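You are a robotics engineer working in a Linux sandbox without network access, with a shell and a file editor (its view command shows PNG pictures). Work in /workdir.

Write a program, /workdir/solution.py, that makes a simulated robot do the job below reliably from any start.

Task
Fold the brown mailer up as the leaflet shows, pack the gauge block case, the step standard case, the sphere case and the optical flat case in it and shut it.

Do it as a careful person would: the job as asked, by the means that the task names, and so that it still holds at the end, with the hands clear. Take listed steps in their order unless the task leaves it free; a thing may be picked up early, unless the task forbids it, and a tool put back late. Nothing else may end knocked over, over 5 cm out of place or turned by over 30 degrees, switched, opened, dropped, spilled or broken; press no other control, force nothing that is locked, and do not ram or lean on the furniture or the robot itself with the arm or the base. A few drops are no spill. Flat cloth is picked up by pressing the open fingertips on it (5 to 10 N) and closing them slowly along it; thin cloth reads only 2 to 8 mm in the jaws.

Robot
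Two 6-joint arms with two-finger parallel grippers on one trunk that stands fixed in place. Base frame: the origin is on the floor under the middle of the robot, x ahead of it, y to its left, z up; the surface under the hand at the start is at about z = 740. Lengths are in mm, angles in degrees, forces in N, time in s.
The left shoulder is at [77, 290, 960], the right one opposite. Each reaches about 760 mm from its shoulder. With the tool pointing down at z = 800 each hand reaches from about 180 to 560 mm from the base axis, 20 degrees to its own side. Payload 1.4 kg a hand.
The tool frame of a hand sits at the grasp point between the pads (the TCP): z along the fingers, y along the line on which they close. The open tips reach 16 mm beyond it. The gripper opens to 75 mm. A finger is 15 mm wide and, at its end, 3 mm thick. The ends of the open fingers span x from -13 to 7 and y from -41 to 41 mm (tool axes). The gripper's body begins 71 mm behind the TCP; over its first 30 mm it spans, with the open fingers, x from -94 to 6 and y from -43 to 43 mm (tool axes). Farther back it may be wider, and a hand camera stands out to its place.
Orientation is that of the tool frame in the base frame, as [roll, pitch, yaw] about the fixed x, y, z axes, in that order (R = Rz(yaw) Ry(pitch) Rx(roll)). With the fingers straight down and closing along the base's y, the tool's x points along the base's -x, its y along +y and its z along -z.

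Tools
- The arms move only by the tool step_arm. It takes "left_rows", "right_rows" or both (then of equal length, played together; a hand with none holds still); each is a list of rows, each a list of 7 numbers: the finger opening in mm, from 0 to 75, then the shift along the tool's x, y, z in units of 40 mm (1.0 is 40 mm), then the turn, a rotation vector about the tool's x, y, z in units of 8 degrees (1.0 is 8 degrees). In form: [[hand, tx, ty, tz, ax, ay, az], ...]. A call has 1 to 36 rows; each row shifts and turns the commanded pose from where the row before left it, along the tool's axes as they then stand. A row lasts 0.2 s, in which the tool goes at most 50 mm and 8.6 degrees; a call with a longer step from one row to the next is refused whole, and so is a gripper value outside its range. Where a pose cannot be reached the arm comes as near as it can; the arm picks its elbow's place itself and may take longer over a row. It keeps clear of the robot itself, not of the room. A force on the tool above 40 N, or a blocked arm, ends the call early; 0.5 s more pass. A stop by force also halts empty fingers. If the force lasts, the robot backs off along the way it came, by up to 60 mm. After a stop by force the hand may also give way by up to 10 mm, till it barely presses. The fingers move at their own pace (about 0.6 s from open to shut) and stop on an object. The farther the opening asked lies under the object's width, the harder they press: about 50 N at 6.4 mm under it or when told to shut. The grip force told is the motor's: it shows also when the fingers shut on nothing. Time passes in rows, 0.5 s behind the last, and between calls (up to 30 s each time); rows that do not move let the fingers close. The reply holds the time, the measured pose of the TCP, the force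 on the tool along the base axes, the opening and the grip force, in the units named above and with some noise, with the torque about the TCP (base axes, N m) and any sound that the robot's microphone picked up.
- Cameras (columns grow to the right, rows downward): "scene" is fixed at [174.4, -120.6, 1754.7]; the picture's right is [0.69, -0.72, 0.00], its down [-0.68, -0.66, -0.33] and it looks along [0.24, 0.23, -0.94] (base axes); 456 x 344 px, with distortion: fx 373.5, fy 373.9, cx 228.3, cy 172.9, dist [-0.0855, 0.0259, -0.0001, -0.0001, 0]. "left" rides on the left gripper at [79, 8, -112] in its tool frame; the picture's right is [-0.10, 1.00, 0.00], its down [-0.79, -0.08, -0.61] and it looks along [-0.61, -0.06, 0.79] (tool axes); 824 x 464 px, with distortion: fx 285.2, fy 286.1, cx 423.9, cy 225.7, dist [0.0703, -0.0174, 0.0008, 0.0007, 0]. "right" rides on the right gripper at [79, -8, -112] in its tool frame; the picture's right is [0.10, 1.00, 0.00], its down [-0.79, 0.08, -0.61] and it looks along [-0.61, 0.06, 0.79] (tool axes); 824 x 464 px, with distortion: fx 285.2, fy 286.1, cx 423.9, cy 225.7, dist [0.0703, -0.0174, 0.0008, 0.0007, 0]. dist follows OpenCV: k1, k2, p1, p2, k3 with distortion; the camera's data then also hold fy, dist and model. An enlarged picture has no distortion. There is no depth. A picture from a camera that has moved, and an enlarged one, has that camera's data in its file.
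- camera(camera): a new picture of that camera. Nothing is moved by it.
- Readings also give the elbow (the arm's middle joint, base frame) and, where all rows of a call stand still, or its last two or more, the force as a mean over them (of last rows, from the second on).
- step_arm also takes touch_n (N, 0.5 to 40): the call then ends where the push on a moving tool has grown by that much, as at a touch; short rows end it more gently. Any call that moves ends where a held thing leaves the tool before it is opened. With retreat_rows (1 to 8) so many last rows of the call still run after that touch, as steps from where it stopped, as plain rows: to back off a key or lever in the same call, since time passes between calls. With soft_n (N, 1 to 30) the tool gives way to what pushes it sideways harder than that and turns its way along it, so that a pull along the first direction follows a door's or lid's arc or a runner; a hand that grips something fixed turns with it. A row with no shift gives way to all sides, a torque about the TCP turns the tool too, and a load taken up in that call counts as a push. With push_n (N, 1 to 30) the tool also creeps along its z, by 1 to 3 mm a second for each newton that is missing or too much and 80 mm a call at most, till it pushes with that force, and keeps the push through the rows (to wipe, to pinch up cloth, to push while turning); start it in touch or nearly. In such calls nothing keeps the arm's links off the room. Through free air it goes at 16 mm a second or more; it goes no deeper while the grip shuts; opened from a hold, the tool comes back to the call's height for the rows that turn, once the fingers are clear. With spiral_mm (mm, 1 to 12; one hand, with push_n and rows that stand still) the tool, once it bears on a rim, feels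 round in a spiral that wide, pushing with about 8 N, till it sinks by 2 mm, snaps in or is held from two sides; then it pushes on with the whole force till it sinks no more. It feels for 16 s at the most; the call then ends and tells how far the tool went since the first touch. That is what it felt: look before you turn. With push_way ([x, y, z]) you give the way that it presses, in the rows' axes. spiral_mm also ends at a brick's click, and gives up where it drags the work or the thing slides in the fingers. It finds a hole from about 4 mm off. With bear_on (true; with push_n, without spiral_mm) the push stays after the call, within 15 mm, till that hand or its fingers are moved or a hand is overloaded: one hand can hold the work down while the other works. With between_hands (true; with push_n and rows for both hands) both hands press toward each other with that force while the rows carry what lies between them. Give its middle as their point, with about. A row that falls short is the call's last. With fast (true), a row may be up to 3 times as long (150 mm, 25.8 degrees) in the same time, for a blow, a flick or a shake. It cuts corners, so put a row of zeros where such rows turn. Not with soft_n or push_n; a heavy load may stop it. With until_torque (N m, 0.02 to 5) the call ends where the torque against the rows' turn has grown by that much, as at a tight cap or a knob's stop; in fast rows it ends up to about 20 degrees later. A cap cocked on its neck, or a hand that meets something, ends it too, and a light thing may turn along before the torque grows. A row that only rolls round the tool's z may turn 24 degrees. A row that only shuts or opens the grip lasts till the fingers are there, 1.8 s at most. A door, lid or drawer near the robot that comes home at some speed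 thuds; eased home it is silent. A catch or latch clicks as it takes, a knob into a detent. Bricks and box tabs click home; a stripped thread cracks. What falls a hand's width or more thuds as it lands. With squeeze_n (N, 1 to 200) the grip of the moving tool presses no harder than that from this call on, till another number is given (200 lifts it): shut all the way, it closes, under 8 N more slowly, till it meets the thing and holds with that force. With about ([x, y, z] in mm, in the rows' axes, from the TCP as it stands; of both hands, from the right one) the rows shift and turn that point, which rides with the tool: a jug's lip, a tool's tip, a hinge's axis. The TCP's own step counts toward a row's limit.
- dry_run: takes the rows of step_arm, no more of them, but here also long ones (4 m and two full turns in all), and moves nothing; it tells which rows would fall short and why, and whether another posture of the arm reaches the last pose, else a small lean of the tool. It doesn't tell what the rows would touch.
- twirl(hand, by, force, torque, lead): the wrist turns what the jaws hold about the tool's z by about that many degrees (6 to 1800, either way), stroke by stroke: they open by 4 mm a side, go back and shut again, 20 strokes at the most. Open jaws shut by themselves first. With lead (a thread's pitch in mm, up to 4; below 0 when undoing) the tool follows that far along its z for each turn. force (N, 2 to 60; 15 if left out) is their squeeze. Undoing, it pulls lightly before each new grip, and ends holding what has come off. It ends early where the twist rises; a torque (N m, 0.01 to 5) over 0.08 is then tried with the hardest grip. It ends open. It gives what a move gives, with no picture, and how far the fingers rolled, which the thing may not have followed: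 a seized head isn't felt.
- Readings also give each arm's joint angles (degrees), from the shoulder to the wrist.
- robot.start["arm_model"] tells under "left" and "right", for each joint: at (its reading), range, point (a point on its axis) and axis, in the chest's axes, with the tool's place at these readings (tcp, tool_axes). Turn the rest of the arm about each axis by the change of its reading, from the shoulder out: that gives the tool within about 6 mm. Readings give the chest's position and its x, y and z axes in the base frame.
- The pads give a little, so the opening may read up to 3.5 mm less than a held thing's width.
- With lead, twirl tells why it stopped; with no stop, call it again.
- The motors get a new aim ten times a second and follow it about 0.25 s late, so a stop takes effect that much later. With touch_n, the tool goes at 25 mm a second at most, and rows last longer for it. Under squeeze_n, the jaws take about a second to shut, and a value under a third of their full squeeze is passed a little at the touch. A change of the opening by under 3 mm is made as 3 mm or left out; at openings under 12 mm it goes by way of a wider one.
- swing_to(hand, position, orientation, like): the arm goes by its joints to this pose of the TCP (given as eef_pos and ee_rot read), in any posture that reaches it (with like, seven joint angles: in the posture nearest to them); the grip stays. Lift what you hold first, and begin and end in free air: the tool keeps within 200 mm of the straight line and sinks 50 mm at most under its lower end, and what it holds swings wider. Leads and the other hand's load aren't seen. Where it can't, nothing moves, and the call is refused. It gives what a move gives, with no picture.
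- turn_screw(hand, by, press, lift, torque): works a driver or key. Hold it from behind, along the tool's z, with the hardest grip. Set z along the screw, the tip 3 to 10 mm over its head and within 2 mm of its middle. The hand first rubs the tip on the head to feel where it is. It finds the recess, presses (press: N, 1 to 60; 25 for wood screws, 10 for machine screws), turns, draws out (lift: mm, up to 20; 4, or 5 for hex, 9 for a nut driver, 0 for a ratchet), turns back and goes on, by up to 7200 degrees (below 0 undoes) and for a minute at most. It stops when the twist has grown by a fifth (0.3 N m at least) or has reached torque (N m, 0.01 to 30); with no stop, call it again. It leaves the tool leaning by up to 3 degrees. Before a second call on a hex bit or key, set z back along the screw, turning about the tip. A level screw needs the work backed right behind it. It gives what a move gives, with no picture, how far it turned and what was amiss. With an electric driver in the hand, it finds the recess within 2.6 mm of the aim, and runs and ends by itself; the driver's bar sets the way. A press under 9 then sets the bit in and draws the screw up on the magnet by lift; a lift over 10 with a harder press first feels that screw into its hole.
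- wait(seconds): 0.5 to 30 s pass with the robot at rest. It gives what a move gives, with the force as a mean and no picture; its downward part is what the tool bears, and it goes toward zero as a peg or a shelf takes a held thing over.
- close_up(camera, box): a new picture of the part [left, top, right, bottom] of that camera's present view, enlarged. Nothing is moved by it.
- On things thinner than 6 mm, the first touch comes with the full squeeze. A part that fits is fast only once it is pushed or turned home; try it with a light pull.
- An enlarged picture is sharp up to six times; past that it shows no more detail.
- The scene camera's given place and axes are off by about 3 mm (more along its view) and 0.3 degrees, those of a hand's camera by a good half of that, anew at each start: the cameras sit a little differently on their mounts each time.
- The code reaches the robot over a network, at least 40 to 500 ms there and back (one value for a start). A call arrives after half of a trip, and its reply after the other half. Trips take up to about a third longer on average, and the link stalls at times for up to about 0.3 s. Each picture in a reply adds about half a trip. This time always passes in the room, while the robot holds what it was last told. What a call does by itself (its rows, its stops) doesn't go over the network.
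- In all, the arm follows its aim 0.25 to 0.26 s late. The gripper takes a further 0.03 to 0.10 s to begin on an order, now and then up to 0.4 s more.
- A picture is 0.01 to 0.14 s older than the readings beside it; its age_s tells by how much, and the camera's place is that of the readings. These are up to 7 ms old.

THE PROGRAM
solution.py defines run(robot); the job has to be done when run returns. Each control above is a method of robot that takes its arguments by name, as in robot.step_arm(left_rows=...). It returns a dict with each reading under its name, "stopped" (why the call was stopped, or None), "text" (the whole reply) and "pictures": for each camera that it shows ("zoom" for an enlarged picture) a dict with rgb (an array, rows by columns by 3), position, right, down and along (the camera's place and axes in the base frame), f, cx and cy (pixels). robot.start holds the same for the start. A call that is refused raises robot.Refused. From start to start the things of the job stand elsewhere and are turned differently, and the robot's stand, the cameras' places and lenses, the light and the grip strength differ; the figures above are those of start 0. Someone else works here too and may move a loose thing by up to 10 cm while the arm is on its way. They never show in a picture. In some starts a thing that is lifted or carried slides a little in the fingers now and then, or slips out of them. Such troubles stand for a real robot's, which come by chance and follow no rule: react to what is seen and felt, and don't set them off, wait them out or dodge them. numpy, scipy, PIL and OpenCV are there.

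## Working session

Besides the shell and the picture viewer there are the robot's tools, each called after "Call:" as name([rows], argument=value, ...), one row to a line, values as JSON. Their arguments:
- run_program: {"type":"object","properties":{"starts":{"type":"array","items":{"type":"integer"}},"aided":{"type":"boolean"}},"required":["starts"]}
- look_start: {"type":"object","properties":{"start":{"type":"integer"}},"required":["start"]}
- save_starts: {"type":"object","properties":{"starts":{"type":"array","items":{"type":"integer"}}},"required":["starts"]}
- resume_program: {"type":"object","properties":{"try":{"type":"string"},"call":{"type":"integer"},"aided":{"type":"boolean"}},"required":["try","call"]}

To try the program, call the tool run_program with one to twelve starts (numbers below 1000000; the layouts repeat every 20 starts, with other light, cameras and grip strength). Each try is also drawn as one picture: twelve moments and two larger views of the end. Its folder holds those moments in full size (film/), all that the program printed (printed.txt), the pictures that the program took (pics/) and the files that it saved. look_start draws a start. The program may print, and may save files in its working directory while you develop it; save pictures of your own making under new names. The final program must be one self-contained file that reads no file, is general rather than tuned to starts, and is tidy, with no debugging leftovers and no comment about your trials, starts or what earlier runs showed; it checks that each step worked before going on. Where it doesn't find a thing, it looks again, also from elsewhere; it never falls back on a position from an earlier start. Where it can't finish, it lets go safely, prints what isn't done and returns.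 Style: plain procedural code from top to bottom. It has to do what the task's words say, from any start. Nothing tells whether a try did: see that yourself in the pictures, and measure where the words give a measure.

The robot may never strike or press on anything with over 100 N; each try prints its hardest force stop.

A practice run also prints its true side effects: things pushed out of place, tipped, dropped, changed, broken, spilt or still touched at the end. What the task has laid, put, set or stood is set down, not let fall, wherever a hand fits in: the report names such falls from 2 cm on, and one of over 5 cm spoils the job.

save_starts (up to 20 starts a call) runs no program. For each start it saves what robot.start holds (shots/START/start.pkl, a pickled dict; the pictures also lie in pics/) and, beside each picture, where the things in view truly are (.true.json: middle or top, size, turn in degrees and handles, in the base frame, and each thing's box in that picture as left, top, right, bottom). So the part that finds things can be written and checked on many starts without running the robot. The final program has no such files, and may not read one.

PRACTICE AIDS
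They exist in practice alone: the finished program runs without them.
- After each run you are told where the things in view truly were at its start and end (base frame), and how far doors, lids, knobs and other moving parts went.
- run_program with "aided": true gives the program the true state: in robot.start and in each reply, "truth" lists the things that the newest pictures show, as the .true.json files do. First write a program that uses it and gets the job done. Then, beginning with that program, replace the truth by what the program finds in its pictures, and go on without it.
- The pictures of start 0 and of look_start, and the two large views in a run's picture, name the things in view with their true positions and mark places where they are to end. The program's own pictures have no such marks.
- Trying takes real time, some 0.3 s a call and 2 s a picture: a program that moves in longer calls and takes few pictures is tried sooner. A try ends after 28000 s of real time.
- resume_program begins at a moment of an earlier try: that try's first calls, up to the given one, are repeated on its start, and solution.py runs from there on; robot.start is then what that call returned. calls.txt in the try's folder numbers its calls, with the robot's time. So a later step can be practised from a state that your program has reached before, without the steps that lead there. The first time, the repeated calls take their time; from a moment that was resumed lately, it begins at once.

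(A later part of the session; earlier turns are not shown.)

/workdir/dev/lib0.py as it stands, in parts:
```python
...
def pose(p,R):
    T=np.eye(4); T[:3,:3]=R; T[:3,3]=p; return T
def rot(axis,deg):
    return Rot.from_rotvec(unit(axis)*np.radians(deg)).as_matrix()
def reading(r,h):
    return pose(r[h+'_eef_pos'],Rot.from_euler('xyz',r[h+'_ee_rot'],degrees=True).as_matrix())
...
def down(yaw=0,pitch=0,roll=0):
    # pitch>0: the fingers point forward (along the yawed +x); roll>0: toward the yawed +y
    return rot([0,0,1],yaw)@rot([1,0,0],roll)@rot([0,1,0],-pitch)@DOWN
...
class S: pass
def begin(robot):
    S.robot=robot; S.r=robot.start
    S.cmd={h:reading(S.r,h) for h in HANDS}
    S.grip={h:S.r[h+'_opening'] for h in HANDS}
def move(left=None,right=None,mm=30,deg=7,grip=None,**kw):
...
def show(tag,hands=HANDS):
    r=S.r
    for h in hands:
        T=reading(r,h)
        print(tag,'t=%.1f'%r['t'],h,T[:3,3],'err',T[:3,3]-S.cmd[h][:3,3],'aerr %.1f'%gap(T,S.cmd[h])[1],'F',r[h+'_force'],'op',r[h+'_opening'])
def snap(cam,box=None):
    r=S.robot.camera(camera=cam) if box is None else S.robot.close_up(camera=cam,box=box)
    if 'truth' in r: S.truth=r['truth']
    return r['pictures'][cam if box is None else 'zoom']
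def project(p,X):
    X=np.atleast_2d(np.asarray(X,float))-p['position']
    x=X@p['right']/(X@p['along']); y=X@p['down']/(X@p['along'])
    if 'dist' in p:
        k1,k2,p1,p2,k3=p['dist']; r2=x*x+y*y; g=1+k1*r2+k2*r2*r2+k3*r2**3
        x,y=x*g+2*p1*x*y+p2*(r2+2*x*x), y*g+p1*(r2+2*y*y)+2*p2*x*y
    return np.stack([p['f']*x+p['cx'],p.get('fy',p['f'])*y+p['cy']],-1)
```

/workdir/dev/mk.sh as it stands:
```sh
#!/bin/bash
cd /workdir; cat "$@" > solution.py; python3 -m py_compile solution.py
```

View /workdir/pics/blank.png

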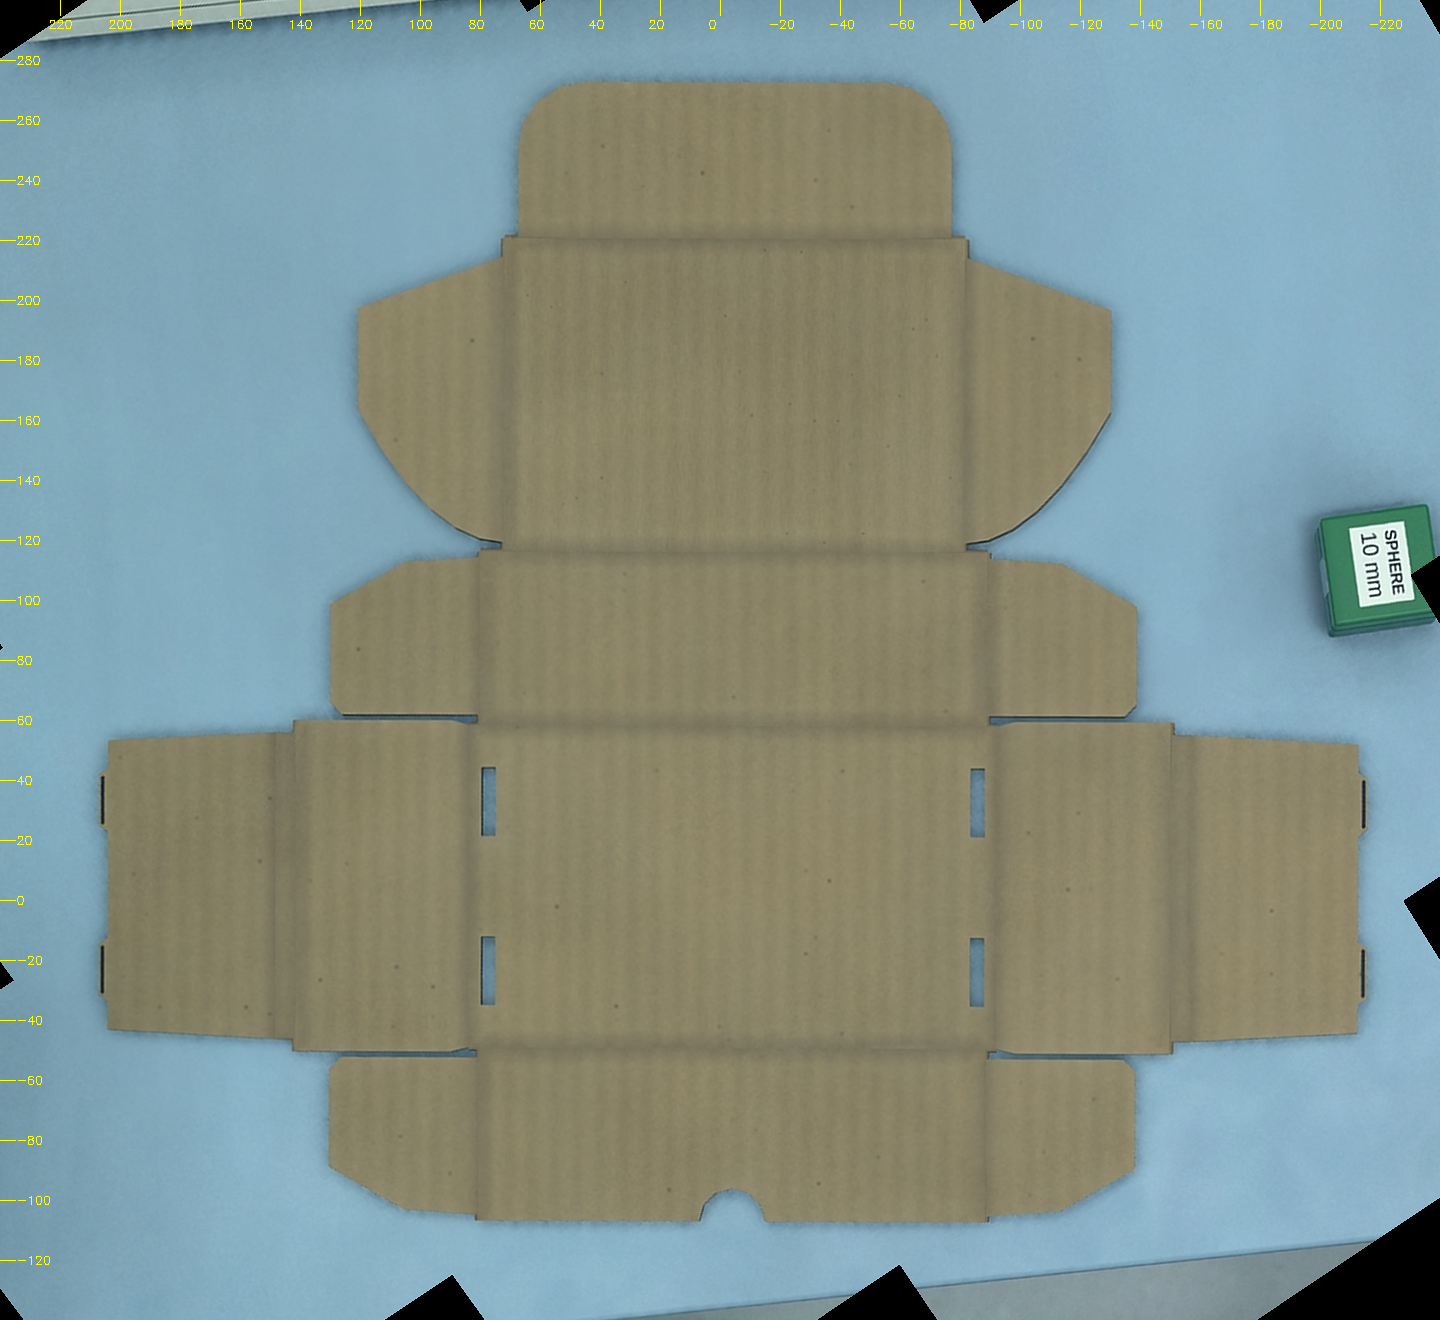

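```bash
cd /workdir; cat > dev/tile.py <<'EOF'
import sys,cv2,numpy as np
# tile.py out cols scale gamma files...
out,cols,sc,g=sys.argv[1],int(sys.argv[2]),float(sys.argv[3]),float(sys.argv[4])
ims=[]
for f in sys.argv[5:]:
    im=cv2.imread(f); im=(255*(im/255.)**g).astype(np.uint8)
    im=cv2.resize(im,None,fx=sc,fy=sc,interpolation=cv2.INTER_AREA if sc<1 else cv2.INTER_CUBIC)
    cv2.putText(im,f.split('/')[-1][:-4],(3,12),0,0.45,(0,255,255),1); ims.append(im)
H=max(i.shape[0] for i in ims); W=max(i.shape[1] for i in ims)
rows=(len(ims)+cols-1)//cols
o=np.zeros((H*rows,W*cols,3),np.uint8)
for k,i in enumerate(ims): o[(k//cols)*H:(k//cols)*H+i.shape[0],(k%cols)*W:(k%cols)*W+i.shape[1]]=i
cv2.imwrite(out,o)
EOF
P=runs/004_start3/pics; python3 dev/tile.py pics/t.png 2 1 0.55 $P/016_right.png $P/021_right.png $P/024_right.png $P/025_left.png
```

```text
(no output)
```

View /workdir/pics/t.png

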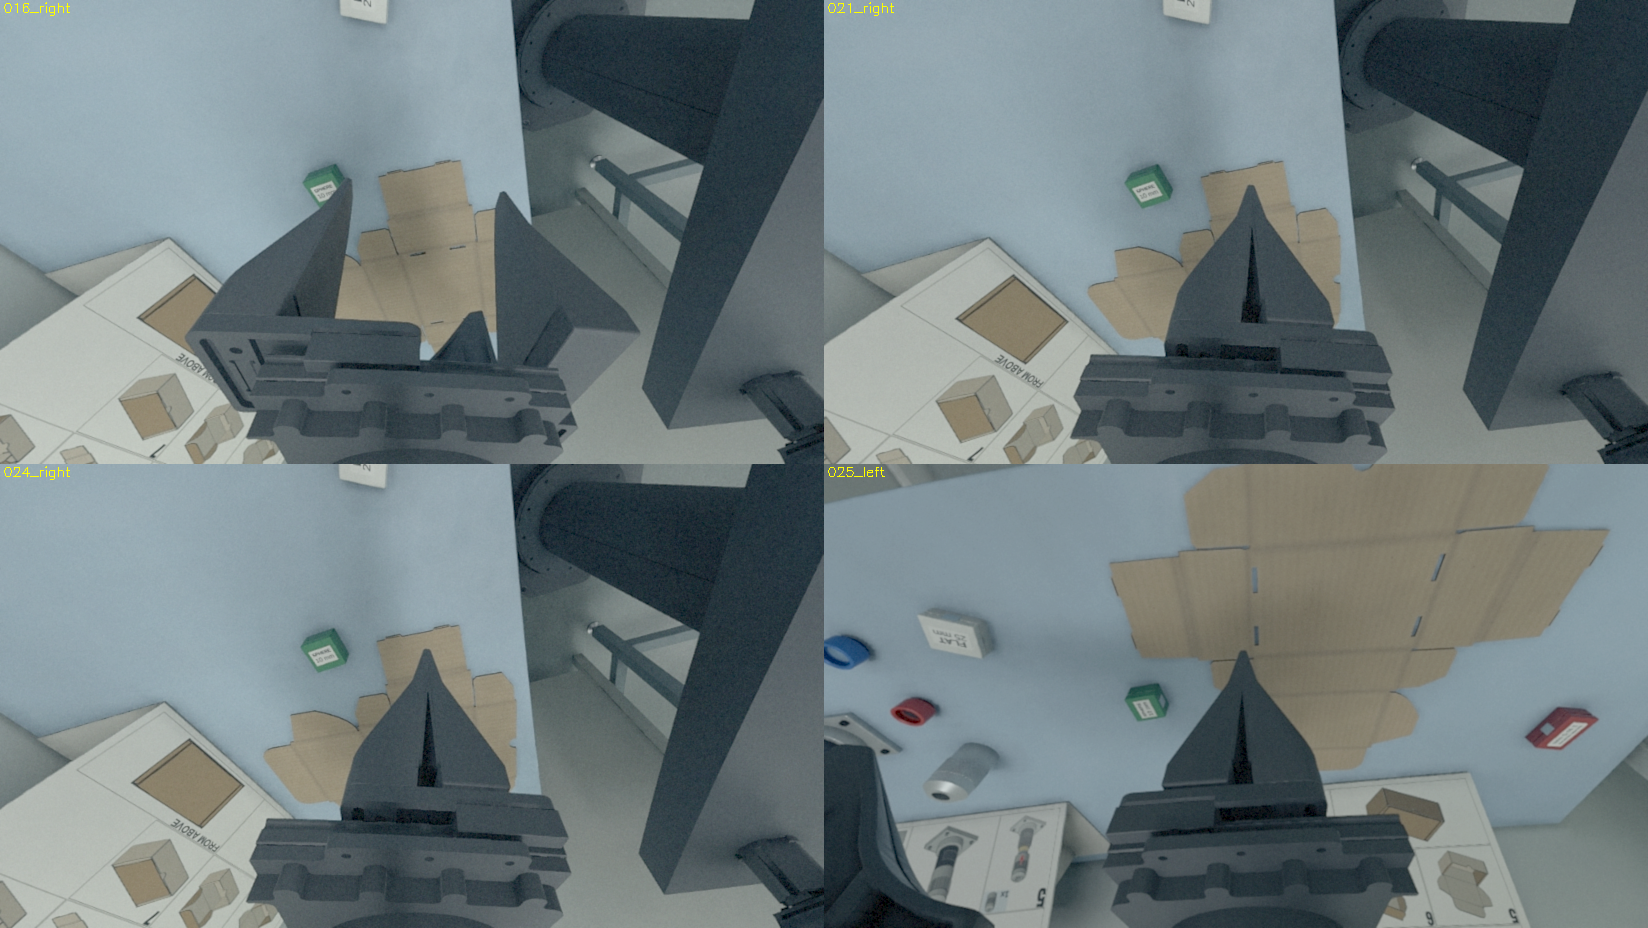

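```bash
cd /workdir; cat > dev/e2.py <<'EOF'
def run(robot):
    begin(robot)
    out=[]
    def shots(tag):
        T=reading(S.r,'left'); sc=snap('scene')
        for z in (-25,-130):
            q=project(sc,T[:3,3]+T[:3,2]*z-T[:3,0]*25)[0]
            out.append((tag,T,snap('scene',[int(q[0]-46),int(q[1]-35),int(q[0]+46),int(q[1]+35)])))
        show(tag,['left'])
    R=down(-45,90)
    move(left=pose([400,60,1000],R))
    shots('top open')
    move(left=pose([400,60,1000],R@rot([0,0,1],90)))
    shots('side open')
    move(left=pose([400,60,1000],R@rot([0,0,1],90)),grip={'left':0})
    move(left=pose([400,60,1000],R@rot([0,0,1],-90)))
    shots('side shut')
    move(left=pose([400,60,1000],R))
    shots('top shut')
    pickle.dump(out,open('grip.pkl','wb'))
EOF
dev/mk.sh dev/lib0.py dev/e2.py
```

```text
(no output)
```

Call:
run_program(starts=[5])

```text
start 5: the program ran to its end; ended at 20 s after 17 calls; force stops 0; side effects: none; picture: runs/005_start5/film.png
truly, at the start (base frame, mm): brown mailer middle [375.0, 67.0, 741.0], turned -94.0 degrees; gauge block case middle [394.0, 355.0, 750.0], turned -175.0 degrees; brown mailer inside top [379.0, 67.0, 743.0], turned -94.0 degrees; step standard case middle [292.0, 260.0, 749.0], turned -97.0 degrees; sphere case middle [601.0, -185.0, 752.0], turned 36.0 degrees; optical flat case middle [516.0, -161.0, 749.0], turned 13.0 degrees; scratched gold lens middle [345.0, -500.0, 750.0], turned -90.0 degrees; blue lens middle [365.0, -420.0, 750.0], turned -90.0 degrees; red stop ring middle [445.0, -420.0, 750.0], turned -90.0 degrees; probe hood middle [535.0, -420.0, 772.0], turned -90.0 degrees; brown mailer left front ear middle [302.0, 182.0, 741.0], turned to -0.0 degrees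 (shut 90.0, open 0.0); brown mailer left outer wall middle [384.0, 184.0, 741.0], turned to -0.0 degrees (shut 90.0, open 0.0); brown mailer front wall middle [293.0, 73.0, 741.0], turned to 0.0 degrees (shut 90.0, open 0.0); brown mailer left wall top middle [386.0, 217.0, 741.0], turned to 0.0 degrees (shut 90.0, open 0.0); brown mailer left inner wall middle [389.0, 248.0, 741.0], turned to 0.0 degrees (shut 90.0, open 0.0); brown mailer left back ear middle [465.0, 169.0, 741.0], turned to 0.0 degrees (shut 90.0, open 0.0)
truly, at the end (base frame, mm): brown mailer middle [375.0, 67.0, 741.0], turned -94.0 degrees; gauge block case middle [394.0, 355.0, 750.0], turned -175.0 degrees; brown mailer inside top [379.0, 67.0, 743.0], turned -94.0 degrees; step standard case middle [292.0, 260.0, 749.0], turned -97.0 degrees; sphere case middle [601.0, -185.0, 752.0], turned 36.0 degrees; optical flat case middle [516.0, -161.0, 749.0], turned 13.0 degrees; scratched gold lens middle [345.0, -500.0, 750.0], turned -90.0 degrees; blue lens middle [365.0, -420.0, 750.0], turned -90.0 degrees; red stop ring middle [445.0, -420.0, 750.0], turned -90.0 degrees; probe hood middle [535.0, -420.0, 772.0], turned -90.0 degrees; brown mailer back wall middle [458.0, 61.0, 741.0], turned to -0.0 degrees (shut 90.0, open 0.0); brown mailer front wall middle [293.0, 73.0, 741.0], turned to 0.0 degrees (shut 90.0, open 0.0); brown mailer right outer wall middle [366.0, -50.0, 741.0], turned to -0.0 degrees (shut 90.0, open 0.0); brown mailer right back ear middle [448.0, -47.0, 741.0], turned to 0.0 degrees (shut 90.0, open 0.0); brown mailer left outer wall middle [384.0, 184.0, 741.0], turned to -0.0 degrees (shut 90.0, open 0.0); brown mailer left back ear middle [465.0, 169.0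, 741.0], turned to 0.0 degrees (shut 90.0, open 0.0)
truly, parts that move: brown mailer left front ear turns from 90 (shut) to 0 (open) degrees: -0 at the start, -0 to -0 on the way, -0 at the end; brown mailer left outer wall turns from 90 (shut) to 0 (open) degrees: -0 at the start, -0 to -0 on the way, -0 at the end; brown mailer front wall turns from 90 (shut) to 0 (open) degrees: 0 at the start, 0 to 0 on the way, 0 at the end; brown mailer left wall top turns from 90 (shut) to 0 (open) degrees: 0 at the start, 0 to 0 on the way, 0 at the end; brown mailer left inner wall turns from 90 (shut) to 0 (open) degrees: 0 at the start, 0 to 0 on the way, 0 at the end; brown mailer left back ear turns from 90 (shut) to 0 (open) degrees: 0 at the start, 0 to 0 on the way, 0 at the end; brown mailer back wall turns from 90 (shut) to 0 (open) degrees: -0 at the start, -0 to -0 on the way, -0 at the end; brown mailer right outer wall turns from 90 (shut) to 0 (open) degrees: -0 at the start, -0 to -0 on the way, -0 at the end
top open t=3.7 left [ 400.8   59.1 1002.6] err [ 0.8 -0.9  2.6] aerr 0.7 F [-0.1, 0.0, 0.9] op 74.9
side open t=7.7 left [ 401.    60.5 1001.8] err [1.  0.5 1.8] aerr 0.4 F [0.7, 0.1, -0.9] op 74.9
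side shut t=15.7 left [ 399.    60.3 1000.2] err [-1.   0.3  0.2] aerr 0.2 F [-1.3, -0.7, 1.0] op 0.0
top shut t=19.6 left [401.1  60.7 999.5] err [ 1.1  0.7 -0.5] aerr 0.4 F [-0.2, -0.3, 0.3] op 0.0
```

```bash
cd /workdir; cat > dev/gripview.py <<'EOF'
import sys; sys.path.insert(0,'dev')
from lib0 import *
out=pickle.load(open('runs/005_start5/grip.pkl','rb'))
ims=[]
k=3.2
for i in range(0,8,2):
    tag,T,_=out[i]
    zs=np.arange(-210,40,1/k); 
    ws=np.arange(-100,100,1/k)
    Wd,Z=np.meshgrid(ws,zs,indexing='ij')
    L=np.stack([0*Z-3,Wd,Z],-1) if 'top' in tag else np.stack([Wd,0*Z,Z],-1)
    X=L.reshape(-1,3)@T[:3,:3].T+T[:3,3]
    acc=np.zeros(Z.shape+(3,)); w=np.zeros(Z.shape)
    for _,_,p in out[i:i+2]:
        q=project(p,X).reshape(Z.shape+(2,)).astype(np.float32)
        im=cv2.remap(p['rgb'],q[...,0],q[...,1],cv2.INTER_CUBIC)
        H,W=p['rgb'].shape[:2]
        ww=np.clip(np.minimum(np.minimum(q[...,0],W-1-q[...,0]),np.minimum(q[...,1],H-1-q[...,1])),0,30)
        acc+=im*ww[...,None]; w+=ww
    im=(255*np.clip(acc/np.maximum(w,1e-6)[...,None]/160,0,1)**0.6).astype(np.uint8)
    for z in range(-200,40,20):
        x=int((z+210)*k); cv2.putText(im,str(z),(x-12,20),0,0.4,(255,255,0))
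        for v in range(-100,100,20):
            cv2.circle(im,(x,int((v+100)*k)),1,(255,255,0),-1)
    for v in range(-80,100,20): cv2.putText(im,str(v),(2,int((v+100)*k)+4),0,0.4,(255,255,0))
    cv2.putText(im,tag,(600,620),0,0.6,(255,0,0))
    ims.append(im)
cv2.imwrite('pics/t.png',np.vstack([np.hstack(ims[:2]),np.hstack(ims[2:][::-1])])[...,::-1])
EOF
python3 dev/gripview.py
```

```text
(no output)
```

View /workdir/pics/t.png

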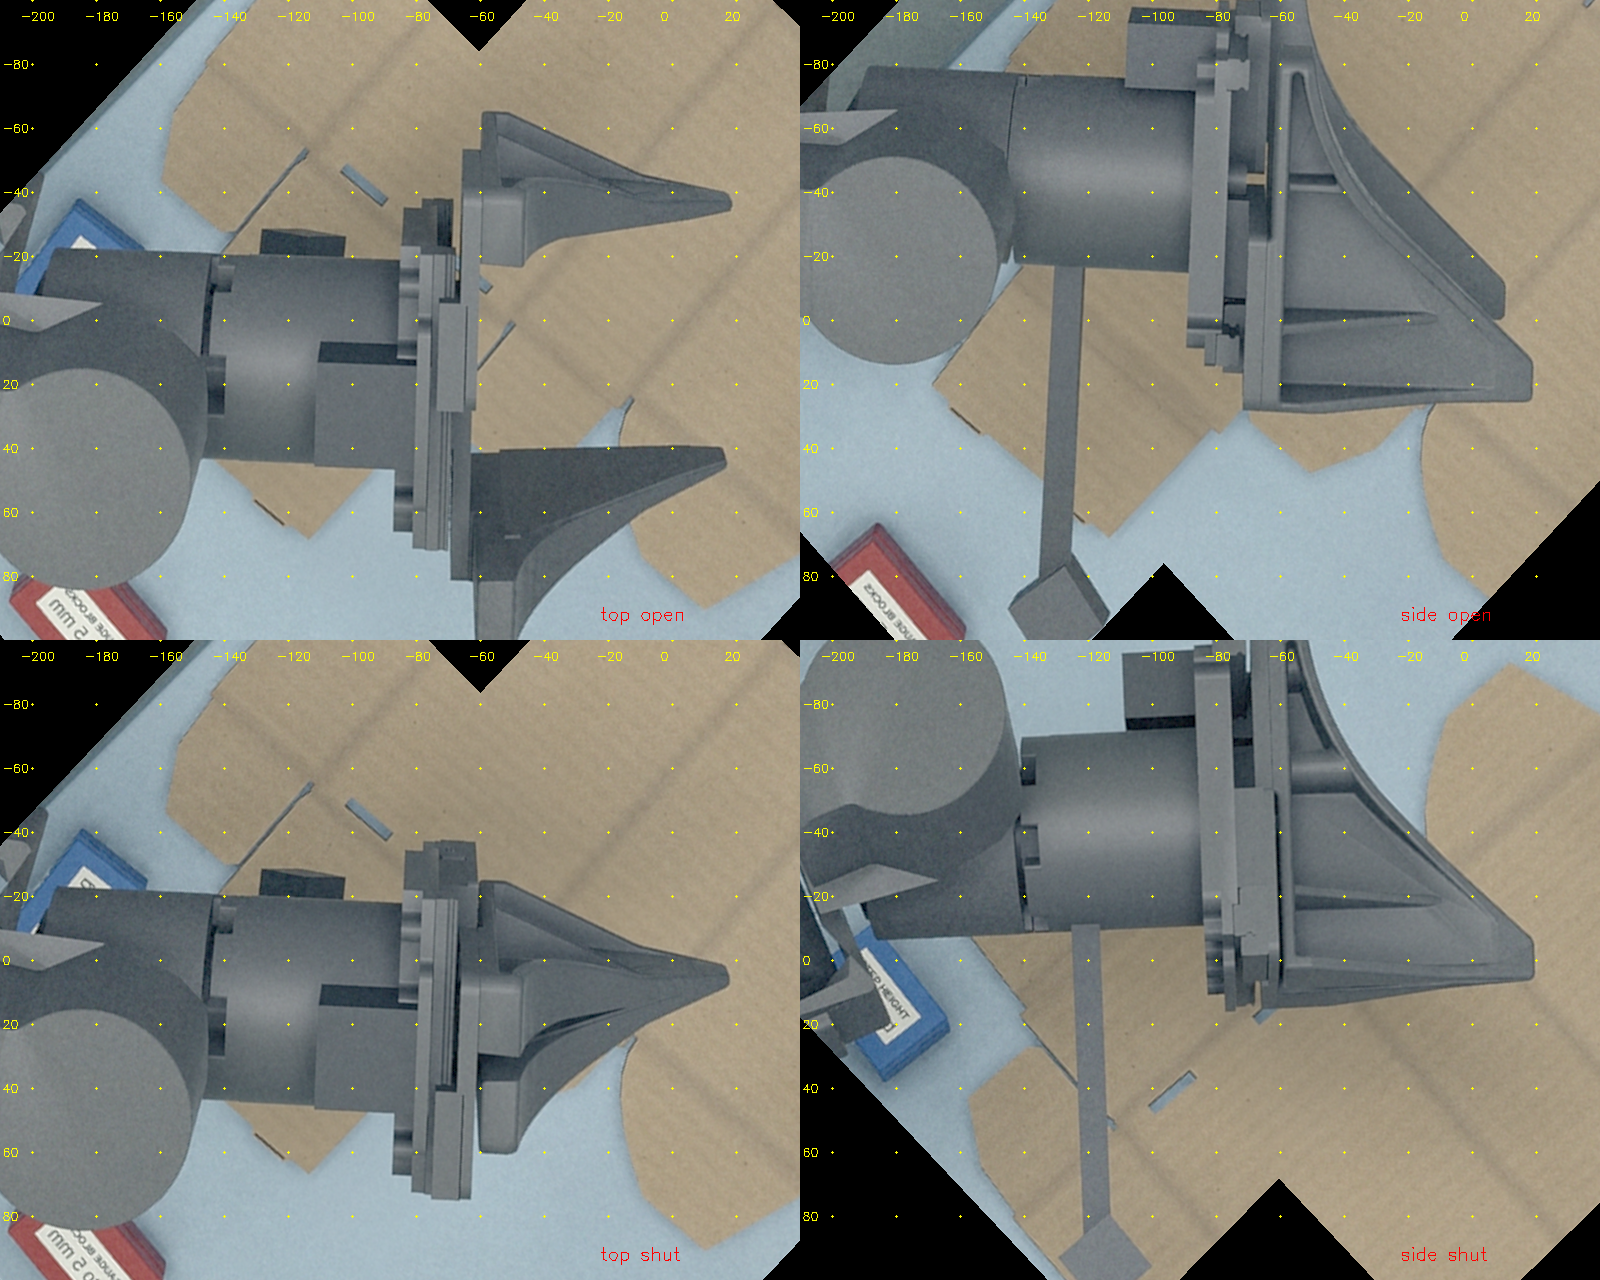

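```bash
cd /workdir; cat >> dev/lib0.py <<'EOF'
def truth():
    return {t['name'].replace('brown mailer ',''):t for t in S.r['truth']}
def mframe():
    m=truth()['brown mailer']
    return pose([m['centre'][0],m['centre'][1],740],rot([0,0,1],m['yaw']+90))
def angles(tag=''):
    t=truth(); m=t.get('brown mailer',{})
    print('   ',tag,m.get('centre'),m.get('yaw'),m.get('tilt'),{''.join(w[0] for w in k.split()):v['now'] for k,v in sorted(t.items()) if 'now' in v and abs(v['now'])>0.4})
def tip_pose(p,R,tip):
    return pose(np.asarray(p,float)-R@np.asarray(tip,float),R)
EOF
cat > dev/e3.py <<'EOF'
def run(robot):
    begin(robot)
    M=mframe()
    Rl=down(-60)
    Rr=down(0,0,20); tipr=[0,-37.5,16]
    L=lambda u,v,w: M@tip_pose([u,v,w],Rl,[0,0,16])
    Rt=lambda u,v,w: M@tip_pose([u,v,w],Rr,tipr)
    move(left=L(0,20,120),right=Rt(0,-225,120),grip={'left':0})
    move(left=L(0,20,25),right=Rt(0,-225,25))
    show('above'); snap('right'); snap('left')
    move(left=L(0,20,-20),mm=3,touch_n=5); show('touch',['left']); print(S.r['text'][:300])
    move(left=pose(S.cmd['left'][:3,3]-[0,0,6],S.cmd['left'][:3,:3])); show('press',['left'])
    move(right=Rt(0,-225,-20),mm=3,touch_n=4); show('touch',['right'])
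    w0=(np.linalg.inv(M)@reading(S.r,'right')@np.array(tipr+[1]))[2]
    print('w0',w0)
    snap('right')
    for v in (-218,-212,-208,-204,-200):
        move(right=Rt(0,v,w0-1),mm=2); show('slide %d'%v,['right']); angles()
    snap('right')
    for w in (2,4,8,12,20):
        move(right=Rt(0,-200+w*0.3,w0+w),mm=2); show('lift %d'%w,['right']); angles()
    snap('right'); snap('scene'); angles()
EOF
dev/mk.sh dev/lib0.py dev/e3.py
```

```text
(no output)
```

Call:
run_program(starts=[0], aided=true)

```text
start 0: the program ran to its end; ended at 28 s after 21 calls; force stops 0; side effects: none; picture: runs/006_start0/film.png
truly, at the start (base frame, mm): brown mailer middle [403.0, 18.0, 741.0], turned -92.0 degrees; gauge block case middle [297.0, 298.0, 750.0], turned -86.0 degrees; brown mailer inside top [407.0, 18.0, 743.0], turned -92.0 degrees; step standard case middle [411.0, 315.0, 749.0], turned 153.0 degrees; sphere case middle [566.0, -237.0, 752.0], turned 96.0 degrees; optical flat case middle [372.0, -298.0, 749.0], turned -82.0 degrees; brown mailer right front ear middle [317.0, -87.0, 741.0], turned to -0.0 degrees (shut 90.0, open 0.0); brown mailer right wall top middle [397.0, -132.0, 741.0], turned to 0.0 degrees (shut 90.0, open 0.0); brown mailer right inner wall middle [395.0, -163.0, 741.0], turned to 0.0 degrees (shut 90.0, open 0.0); brown mailer right outer wall middle [398.0, -99.0, 741.0], turned to -0.0 degrees (shut 90.0, open 0.0); brown mailer left front ear middle [326.0, 130.0, 741.0], turned to -0.0 degrees (shut 90.0, open 0.0); brown mailer front wall middle [321.0, 22.0, 741.0], turned to 0.0 degrees (shut 90.0, open 0.0); brown mailer left outer wall middle [408.0, 136.0, 741.0], turned to -0.0 degrees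 (shut 90.0, open 0.0); brown mailer left wall top middle [410.0, 168.0, 741.0], turned to 0.0 degrees (shut 90.0, open 0.0); brown mailer left inner wall middle [411.0, 200.0, 741.0], turned to 0.0 degrees (shut 90.0, open 0.0); brown mailer right back ear middle [480.0, -94.0, 741.0], turned to 0.0 degrees (shut 90.0, open 0.0)
truly, at the end (base frame, mm): brown mailer middle [404.0, 24.0, 741.0], turned -93.0 degrees; brown mailer inside top [408.0, 23.0, 743.0], turned -93.0 degrees; step standard case middle [411.0, 315.0, 749.0], turned 153.0 degrees; sphere case middle [566.0, -237.0, 752.0], turned 96.0 degrees; optical flat case middle [372.0, -298.0, 749.0], turned -82.0 degrees; brown mailer right inner wall middle [393.0, -158.0, 742.0], turned to -0.0 degrees (shut 90.0, open 0.0); brown mailer right wall top middle [395.0, -126.0, 742.0], turned to -0.0 degrees (shut 90.0, open 0.0); brown mailer right outer wall middle [397.0, -94.0, 742.0], turned to 0.0 degrees (shut 90.0, open 0.0); brown mailer front wall middle [321.0, 28.0, 742.0], turned to 0.0 degrees (shut 90.0, open 0.0); brown mailer back wall middle [487.0, 19.0, 741.0], turned to -0.0 degrees (shut 90.0, open 0.0); brown mailer left outer wall middle [410.0, 141.0, 742.0], turned to 0.0 degrees (shut 90.0, open 0.0); brown mailer right back ear middle [479.0, -89.0, 742.0], turned to 0.0 degrees (shut 90.0, open 0.0); brown mailer right front ear middle [316.0, -80.0, 742.0], turned to 0.0 degrees (shut 90.0, open 0.0); brown mailer left front ear middle [328.0, 137.0, 742.0], turned to 0.0 degrees (shut 90.0, open 0.0); brown mailer left back ear middle [491.0, 127.0, 742.0], turned to 0.0 degrees (shut 90.0, open 0.0); brown mailer left wall top middle [412.0, 173.0, 742.0], turned to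 -0.0 degrees (shut 90.0, open 0.0)
truly, parts that move: brown mailer right front ear turns from 90 (shut) to 0 (open) degrees: -0 at the start, -0 to -0 on the way, 0 at the end; brown mailer right wall top turns from 90 (shut) to 0 (open) degrees: 0 at the start, 0 to 0 on the way, -0 at the end; brown mailer right inner wall turns from 90 (shut) to 0 (open) degrees: 0 at the start, 0 to 0 on the way, -0 at the end; brown mailer right outer wall turns from 90 (shut) to 0 (open) degrees: -0 at the start, -0 to -0 on the way, 0 at the end; brown mailer left front ear turns from 90 (shut) to 0 (open) degrees: -0 at the start, -0 to -0 on the way, 0 at the end; brown mailer front wall turns from 90 (shut) to 0 (open) degrees: 0 at the start, 0 to 0 on the way, 0 at the end; brown mailer left outer wall turns from 90 (shut) to 0 (open) degrees: -0 at the start, -0 to -0 on the way, 0 at the end; brown mailer left wall top turns from 90 (shut) to 0 (open) degrees: 0 at the start, 0 to 0 on the way, -0 at the end
 0.3 F [-2.1, 2.0, 1.8] op 0.0
above t=4.1 right [ 398.6 -176.7  793.8] err [2.4 0.4 0.9] aerr 0.5 F [-2.2, 0.1, -0.5] op 75.0
STOPPED stopped in row 12 (left hand): the force on the tool changed by as much as was asked; the commanded pose now lies on the row's line, as far along as the tool got
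touch t=8.2 left [404.1  36.6 762.3] err [0. 0. 0.] aerr 0.0 F [-0.3, -0.9, 0.2] op 0.0
t: 8.2
left_eef_pos: [404.1, 36.6, 762.3]
left_ee_rot: [179.9, 0.1, 118.1]
left_force: [-0.3, -0.9, 0.2]
left_torque: [0.02, 0.0, -0.04]
left_opening: 0.0
left_gripper_force: 38.4
left_joint angles: [39.7, 57.1, 0.0, 70.1, 52.6, 90.1, -22.2]
left_elbow: [246.0, 146.0, 1102.9]
right_eef_pos: [398.5, 
press t=9.3 left [404.1  36.9 761.5] err [0.  0.3 5.2] aerr 0.1 F [0.1, -0.1, 3.1] op 0.0
STOPPED stopped in row 11 (right hand): the force on the tool changed by as much as was asked; the commanded pose now lies on the row's line, as far along as the tool got
touch t=12.3 right [ 399.6 -176.1  770.5] err [0. 0. 0.] aerr 0.0 F [-0.2, -0.2, -0.5] op 75.0
w0 2.7439121003007703
slide -218 t=14.3 right [ 399.1 -174.8  770. ] err [ 2.7 -4.7  0.4] aerr 0.7 F [2.1, -2.1, 1.2] op 75.0
     [403.0, 18.0, 741.0] -92.0 0 {}
slide -212 t=15.8 right [ 398.5 -170.8  769.5] err [ 1.9 -6.7 -0.1] aerr 1.2 F [-1.1, -0.3, -0.3] op 75.0
     [403.0, 18.0, 741.0] -92.0 0 {}
slide -208 t=17.1 right [ 397.2 -165.7  769.6] err [ 0.4 -5.6 -0. ] aerr 1.0 F [-0.3, -1.0, 1.7] op 75.0
     [403.0, 18.0, 741.0] -92.0 0 {}
slide -204 t=18.3 right [ 396.6 -160.2  770. ] err [-0.3 -4.1  0.4] aerr 0.9 F [0.4, 0.0, 0.2] op 75.0
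     [403.0, 18.0, 741.0] -92.0 0 {}
slide -200 t=19.5 right [ 395.1 -156.3  769.9] err [-2.  -4.2  0.3] aerr 0.9 F [-0.8, -0.6, -0.2] op 75.0
     [403.0, 22.0, 741.0] -93.0 0 {}
lift 2 t=21.0 right [ 394.7 -156.2  770.2] err [-2.4 -4.7 -2.4] aerr 0.8 F [-0.6, -0.1, 0.5] op 75.0
     [403.0, 22.0, 741.0] -93.0 0 {}
lift 4 t=22.2 right [ 394.8 -155.8  771. ] err [-2.3 -4.9 -3.6] aerr 0.8 F [-0.6, -1.1, 0.0] op 75.0
     [403.0, 23.0, 741.0] -93.0 0 {}
lift 8 t=23.6 right [ 394.4 -155.   772.9] err [-2.7 -5.3 -5.7] aerr 0.9 F [0.1, 0.8, -0.7] op 75.0
     [404.0, 24.0, 741.0] -93.0 0 {}
lift 12 t=25.0 right [ 396.1 -153.2  776.9] err [-1.1 -4.7 -5.7] aerr 0.8 F [0.1, 1.0, -0.4] op 75.0
     [404.0, 24.0, 741.0] -93.0 0 {}
lift 20 t=26.7 right [ 395.6 -150.2  784.4] err [-1.7 -4.1 -6.2] aerr 0.8 F [0.8, -0.5, -1.1] op 75.0
     [404.0, 24.0, 741.0] -93.0 0 {}
     [404.0, 24.0, 741.0] -93.0 0 {}
```

```bash
cd /workdir; P=runs/006_start0/pics; ls $P | grep png | tr '\n' ' '; python3 dev/tile.py pics/t.png 2 1 0.6 $(ls $P/*right.png | tail -4)
```

```text
000_left.png 000_right.png 000_scene.png 003_right.png 004_left.png 009_right.png 017_right.png 024_right.png 025_scene.png 
```

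View /workdir/pics/t.png

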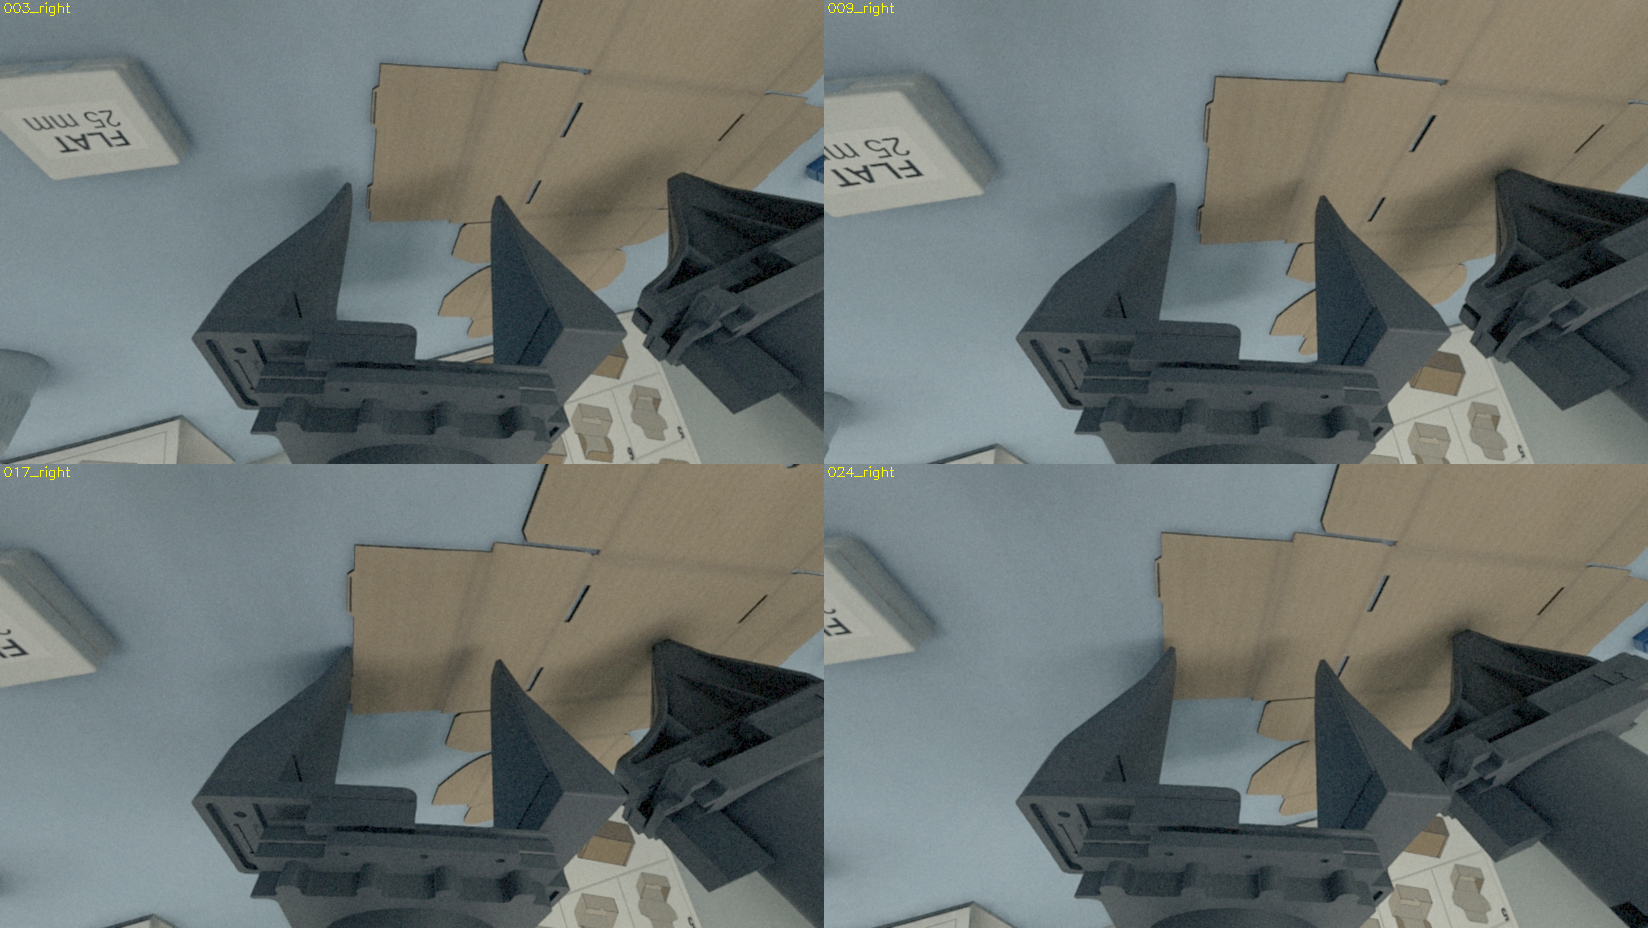

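```bash
cd /workdir; cat > dev/e3.py <<'EOF'
def run(robot):
    begin(robot)
    M=mframe()
    Rl=down(-60)
    Rr=down(0,0,20); tipr=[0,-37.5,16]
    L=lambda u,v,w: M@tip_pose([u,v,w],Rl,[0,0,16])
    Rt=lambda u,v,w: M@tip_pose([u,v,w],Rr,tipr)
    move(left=L(0,60,120),right=Rt(0,-225,120),grip={'left':0})
    move(left=L(0,60,25),right=Rt(0,-225,25))
    move(left=L(0,60,-20),mm=3,touch_n=5); show('touch',['left'])
    S.r=robot.step_arm(left_rows=[[0,0,0,0,0,0,0]]*8,push_n=20,bear_on=True); show('press',['left']); print(S.r['text'])
    move(right=Rt(0,-225,-20),mm=3,touch_n=4); show('touch')
    w0=(np.linalg.inv(M)@reading(S.r,'right')@np.array(tipr+[1]))[2]
    print('w0',w0)
    for v in (-212,-204,-198,-192):
        move(right=Rt(0,v,w0-1),mm=2); show('slide %d'%v,['right']); angles()
    snap('right')
    for w in (4,8,12,20,30,40):
        move(right=Rt(0,-192+w*0.2,w0+w),mm=2); show('lift %d'%w,['right']); angles()
    snap('right'); snap('scene'); angles(); show('end')
EOF
dev/mk.sh dev/lib0.py dev/e3.py
```

```text
(no output)
```

Call:
run_program(starts=[0], aided=true)

```text
start 0: the program ran to its end; ended at 31 s after 18 calls; force stops 0; side effects: cal box is still touched; picture: runs/007_start0/film.png
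truly, at the start (base frame, mm): brown mailer middle [403.0, 18.0, 741.0], turned -92.0 degrees; gauge block case middle [297.0, 298.0, 750.0], turned -86.0 degrees; brown mailer inside top [407.0, 18.0, 743.0], turned -92.0 degrees; step standard case middle [411.0, 315.0, 749.0], turned 153.0 degrees; sphere case middle [566.0, -237.0, 752.0], turned 96.0 degrees; optical flat case middle [372.0, -298.0, 749.0], turned -82.0 degrees; brown mailer right front ear middle [317.0, -87.0, 741.0], turned to -0.0 degrees (shut 90.0, open 0.0); brown mailer right wall top middle [397.0, -132.0, 741.0], turned to 0.0 degrees (shut 90.0, open 0.0); brown mailer right inner wall middle [395.0, -163.0, 741.0], turned to 0.0 degrees (shut 90.0, open 0.0); brown mailer right outer wall middle [398.0, -99.0, 741.0], turned to -0.0 degrees (shut 90.0, open 0.0); brown mailer left front ear middle [326.0, 130.0, 741.0], turned to -0.0 degrees (shut 90.0, open 0.0); brown mailer front wall middle [321.0, 22.0, 741.0], turned to 0.0 degrees (shut 90.0, open 0.0); brown mailer left outer wall middle [408.0, 136.0, 741.0], turned to -0.0 degrees (shut 90.0, open 0.0); brown mailer left wall top middle [410.0, 168.0, 741.0], turned to 0.0 degrees (shut 90.0, open 0.0); brown mailer left inner wall middle [411.0, 200.0, 741.0], turned to 0.0 degrees (shut 90.0, open 0.0); brown mailer right back ear middle [480.0, -94.0, 741.0], turned to 0.0 degrees (shut 90.0, open 0.0)
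truly, at the end (base frame, mm): brown mailer middle [403.0, 18.0, 741.0], turned -93.0 degrees; gauge block case middle [297.0, 298.0, 750.0], turned -86.0 degrees; brown mailer inside top [407.0, 18.0, 743.0], turned -93.0 degrees; step standard case middle [411.0, 315.0, 749.0], turned 153.0 degrees; sphere case middle [566.0, -237.0, 752.0], turned 96.0 degrees; optical flat case middle [372.0, -298.0, 749.0], turned -82.0 degrees; brown mailer right wall top middle [397.0, -131.0, 742.0], turned to 1.2 degrees (shut 90.0, open 0.0); brown mailer left outer wall middle [409.0, 136.0, 741.0], turned to 0.0 degrees (shut 90.0, open 0.0); brown mailer right inner wall middle [395.0, -163.0, 743.0], turned to 1.3 degrees (shut 90.0, open 0.0); brown mailer right outer wall middle [398.0, -99.0, 742.0], turned to 0.3 degrees (shut 90.0, open 0.0); brown mailer left wall top middle [410.0, 168.0, 742.0], turned to -0.0 degrees (shut 90.0, open 0.0); brown mailer left front ear middle [327.0, 130.0, 742.0], turned to 0.0 degrees (shut 90.0, open 0.0); brown mailer left back ear middle [490.0, 123.0, 741.0], turned to 0.0 degrees (shut 90.0, open 0.0); brown mailer front wall middle [321.0, 22.0, 742.0], turned to 0.0 degrees (shut 90.0, open 0.0); brown mailer back wall middle [486.0, 15.0, 741.0], turned to 0.0 degrees (shut 90.0, open 0.0); brown mailer right front ear middle [317.0, -87.0, 742.0], turned to -0.0 degrees (shut 90.0, open 0.0)
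truly, parts that move: brown mailer right front ear turns from 90 (shut) to 0 (open) degrees: -0 at the start, -0 to -0 on the way, -0 at the end; brown mailer right wall top turns from 90 (shut) to 0 (open) degrees: 0 at the start, 0 to 1.2 on the way, 1.2 at the end; brown mailer right inner wall turns from 90 (shut) to 0 (open) degrees: 0 at the start, 0 to 1.3 on the way, 1.3 at the end; brown mailer right outer wall turns from 90 (shut) to 0 (open) degrees: -0 at the start, -0 to 2 on the way, 0.3 at the end; brown mailer left front ear turns from 90 (shut) to 0 (open) degrees: -0 at the start, -0 to -0 on the way, 0 at the end; brown mailer front wall turns from 90 (shut) to 0 (open) degrees: 0 at the start, 0 to 0 on the way, 0 at the end; brown mailer left outer wall turns from 90 (shut) to 0 (open) degrees: -0 at the start, -0 to -0 on the way, 0 at the end; brown mailer left wall top turns from 90 (shut) to 0 (open) degrees: 0 at the start, 0 to 0 on the way, -0 at the end
ight_torque: [0.03, -0.01, 0.01]
right_opening: 75.0
right_gripper_force: 0.0
right_joint angles: [9.7, 36.1, 0.0, 103.9, 35.5, 70.7, 12.2]
right_elbow: [232.8, -270.0, 1173.0]
left joints allow a turn about the tool's z of: [90.0, -150.0]
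chest position: [-0.2, 0.1, 959.9]
chest axes: [[1.0, 0.0, 0.0003], [0.0, 1.0, 0.0], [-0.0003, 0.0, 1.0]]
STOPPED stopped in row 11 (right hand): the force on the tool changed by as much as was asked; the commanded pose now lies on the row's line, as far along as the tool got
touch t=12.8 left [405.8  77.4 759. ] err [-0.1  0.1 -1.8] aerr 0.9 F [-4.0, 1.3, 19.0] op 0.0
touch t=12.8 right [ 399.7 -176.8  770. ] err [0. 0. 0.] aerr 0.0 F [0.1, 0.5, 0.1] op 75.0
w0 2.1922157103805855
slide -212 t=15.0 right [ 396.3 -168.   769.7] err [-0.3 -3.9  0.6] aerr 0.8 F [-0.1, 0.0, -0.3] op 75.0
     [403.0, 18.0, 741.0] -93.0 0 {}
slide -204 t=16.6 right [ 396.5 -166.7  768.8] err [ -0.4 -10.6  -0.3] aerr 1.7 F [-1.3, -3.2, 2.9] op 75.0
     [403.0, 18.0, 741.0] -93.0 0 {}
slide -198 t=18.0 right [ 394.6 -159.   768.9] err [-2.5 -8.9 -0.2] aerr 1.9 F [-0.8, -2.2, 1.4] op 75.0
     [403.0, 18.0, 741.0] -93.0 0 {}
slide -192 t=19.4 right [ 394.6 -158.3  768.4] err [ -2.7 -14.2  -0.7] aerr 2.3 F [0.4, -4.1, 2.3] op 75.0
     [403.0, 18.0, 741.0] -93.0 0 {}
lift 4 t=21.2 right [ 394.5 -158.1  768.3] err [ -2.9 -14.8  -5.8] aerr 2.6 F [1.1, -3.7, 0.6] op 75.0
     [403.0, 18.0, 741.0] -93.0 0 {}
lift 8 t=22.6 right [ 393.5 -157.9  771. ] err [ -3.9 -15.4  -7.1] aerr 2.8 F [-0.3, -3.2, -0.8] op 75.0
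     [403.0, 18.0, 741.0] -93.0 0 {'row': 1.0}
lift 12 t=24.1 right [ 393.8 -157.7  774.9] err [ -3.6 -16.   -7.2] aerr 3.0 F [-1.0, -4.1, -0.4] op 75.0
     [403.0, 18.0, 741.0] -93.0 0 {'riw': 0.9, 'row': 2.0, 'rwt': 1.1}
lift 20 t=25.8 right [ 394.4 -146.4  784.8] err [-3.1 -6.3 -5.3] aerr 1.3 F [0.0, -0.6, -0.8] op 75.0
     [403.0, 18.0, 741.0] -93.0 0 {'riw': 1.3, 'rwt': 1.2}
lift 30 t=27.8 right [ 395.3 -143.4  794.9] err [-2.2 -5.3 -5.2] aerr 1.0 F [2.0, -0.1, -1.1] op 75.0
     [403.0, 18.0, 741.0] -93.0 0 {'riw': 1.3, 'rwt': 1.2}
lift 40 t=29.8 right [ 395.8 -140.3  805.1] err [-1.8 -4.2 -5. ] aerr 1.0 F [-0.9, -1.0, -0.2] op 75.0
     [403.0, 18.0, 741.0] -93.0 0 {'riw': 1.3, 'rwt': 1.2}
     [403.0, 18.0, 741.0] -93.0 0 {'riw': 1.3, 'rwt': 1.2}
end t=29.8 left [405.9  77.3 758.8] err [ 0.  0. -2.] aerr 1.2 F [-4.1, 1.0, 19.3] op 0.0
end t=29.8 right [ 395.8 -140.3  805.1] err [-1.8 -4.2 -5. ] aerr 1.0 F [-0.9, -1.0, -0.2] op 75.0
```

```bash
cd /workdir; cat > dev/e3.py <<'EOF'
def run(robot):
    begin(robot)
    M=mframe()
    Rl=down(-60)
    Rr=down(0,0,20); tipr=[0,-37.5,16]
    L=lambda u,v,w: M@tip_pose([u,v,w],Rl,[0,0,16])
    Rt=lambda u,v,w: M@tip_pose([u,v,w],Rr,tipr)
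    move(left=L(0,40,120),right=Rt(0,-225,120),grip={'left':0})
    move(left=L(0,40,25),right=Rt(0,-225,25))
    move(left=L(0,40,-20),mm=3,touch_n=5)
    S.r=robot.step_arm(left_rows=[[0,0,0,0,0,0,0]]*8,push_n=20,bear_on=True)
    move(right=Rt(0,-225,-20),mm=3,touch_n=4); show('touch')
    w0=(np.linalg.inv(M)@reading(S.r,'right')@np.array(tipr+[1]))[2]
    move(right=Rt(0,-190,w0-1),mm=5); show('slide',['right']); angles()
    move(right=Rt(0,-190,w0+14),mm=7); show('lift',['right']); angles()
    move(right=[Rt(0,-225,w0+14),Rt(0,-225,w0-3)],mm=7); show('back',['right']); angles()
    snap('right')
    for v in (-200,-190,-180):
        move(right=Rt(0,v,w0-1),mm=5); show('slide',['right']); angles()
    snap('right')
    for w in (20,40,60):
        move(right=Rt(0,-180+w*0.6,w0+w),mm=5); show('lift %d'%w,['right']); angles()
    snap('right'); snap('scene'); angles(); show('end')
    move(right=[Rt(0,-225,w0+60)],mm=7); show('back',['right']); angles()
    S.r=robot.wait(seconds=5); angles()
    snap('right')
EOF
dev/mk.sh dev/lib0.py dev/e3.py
```

```text
(no output)
```

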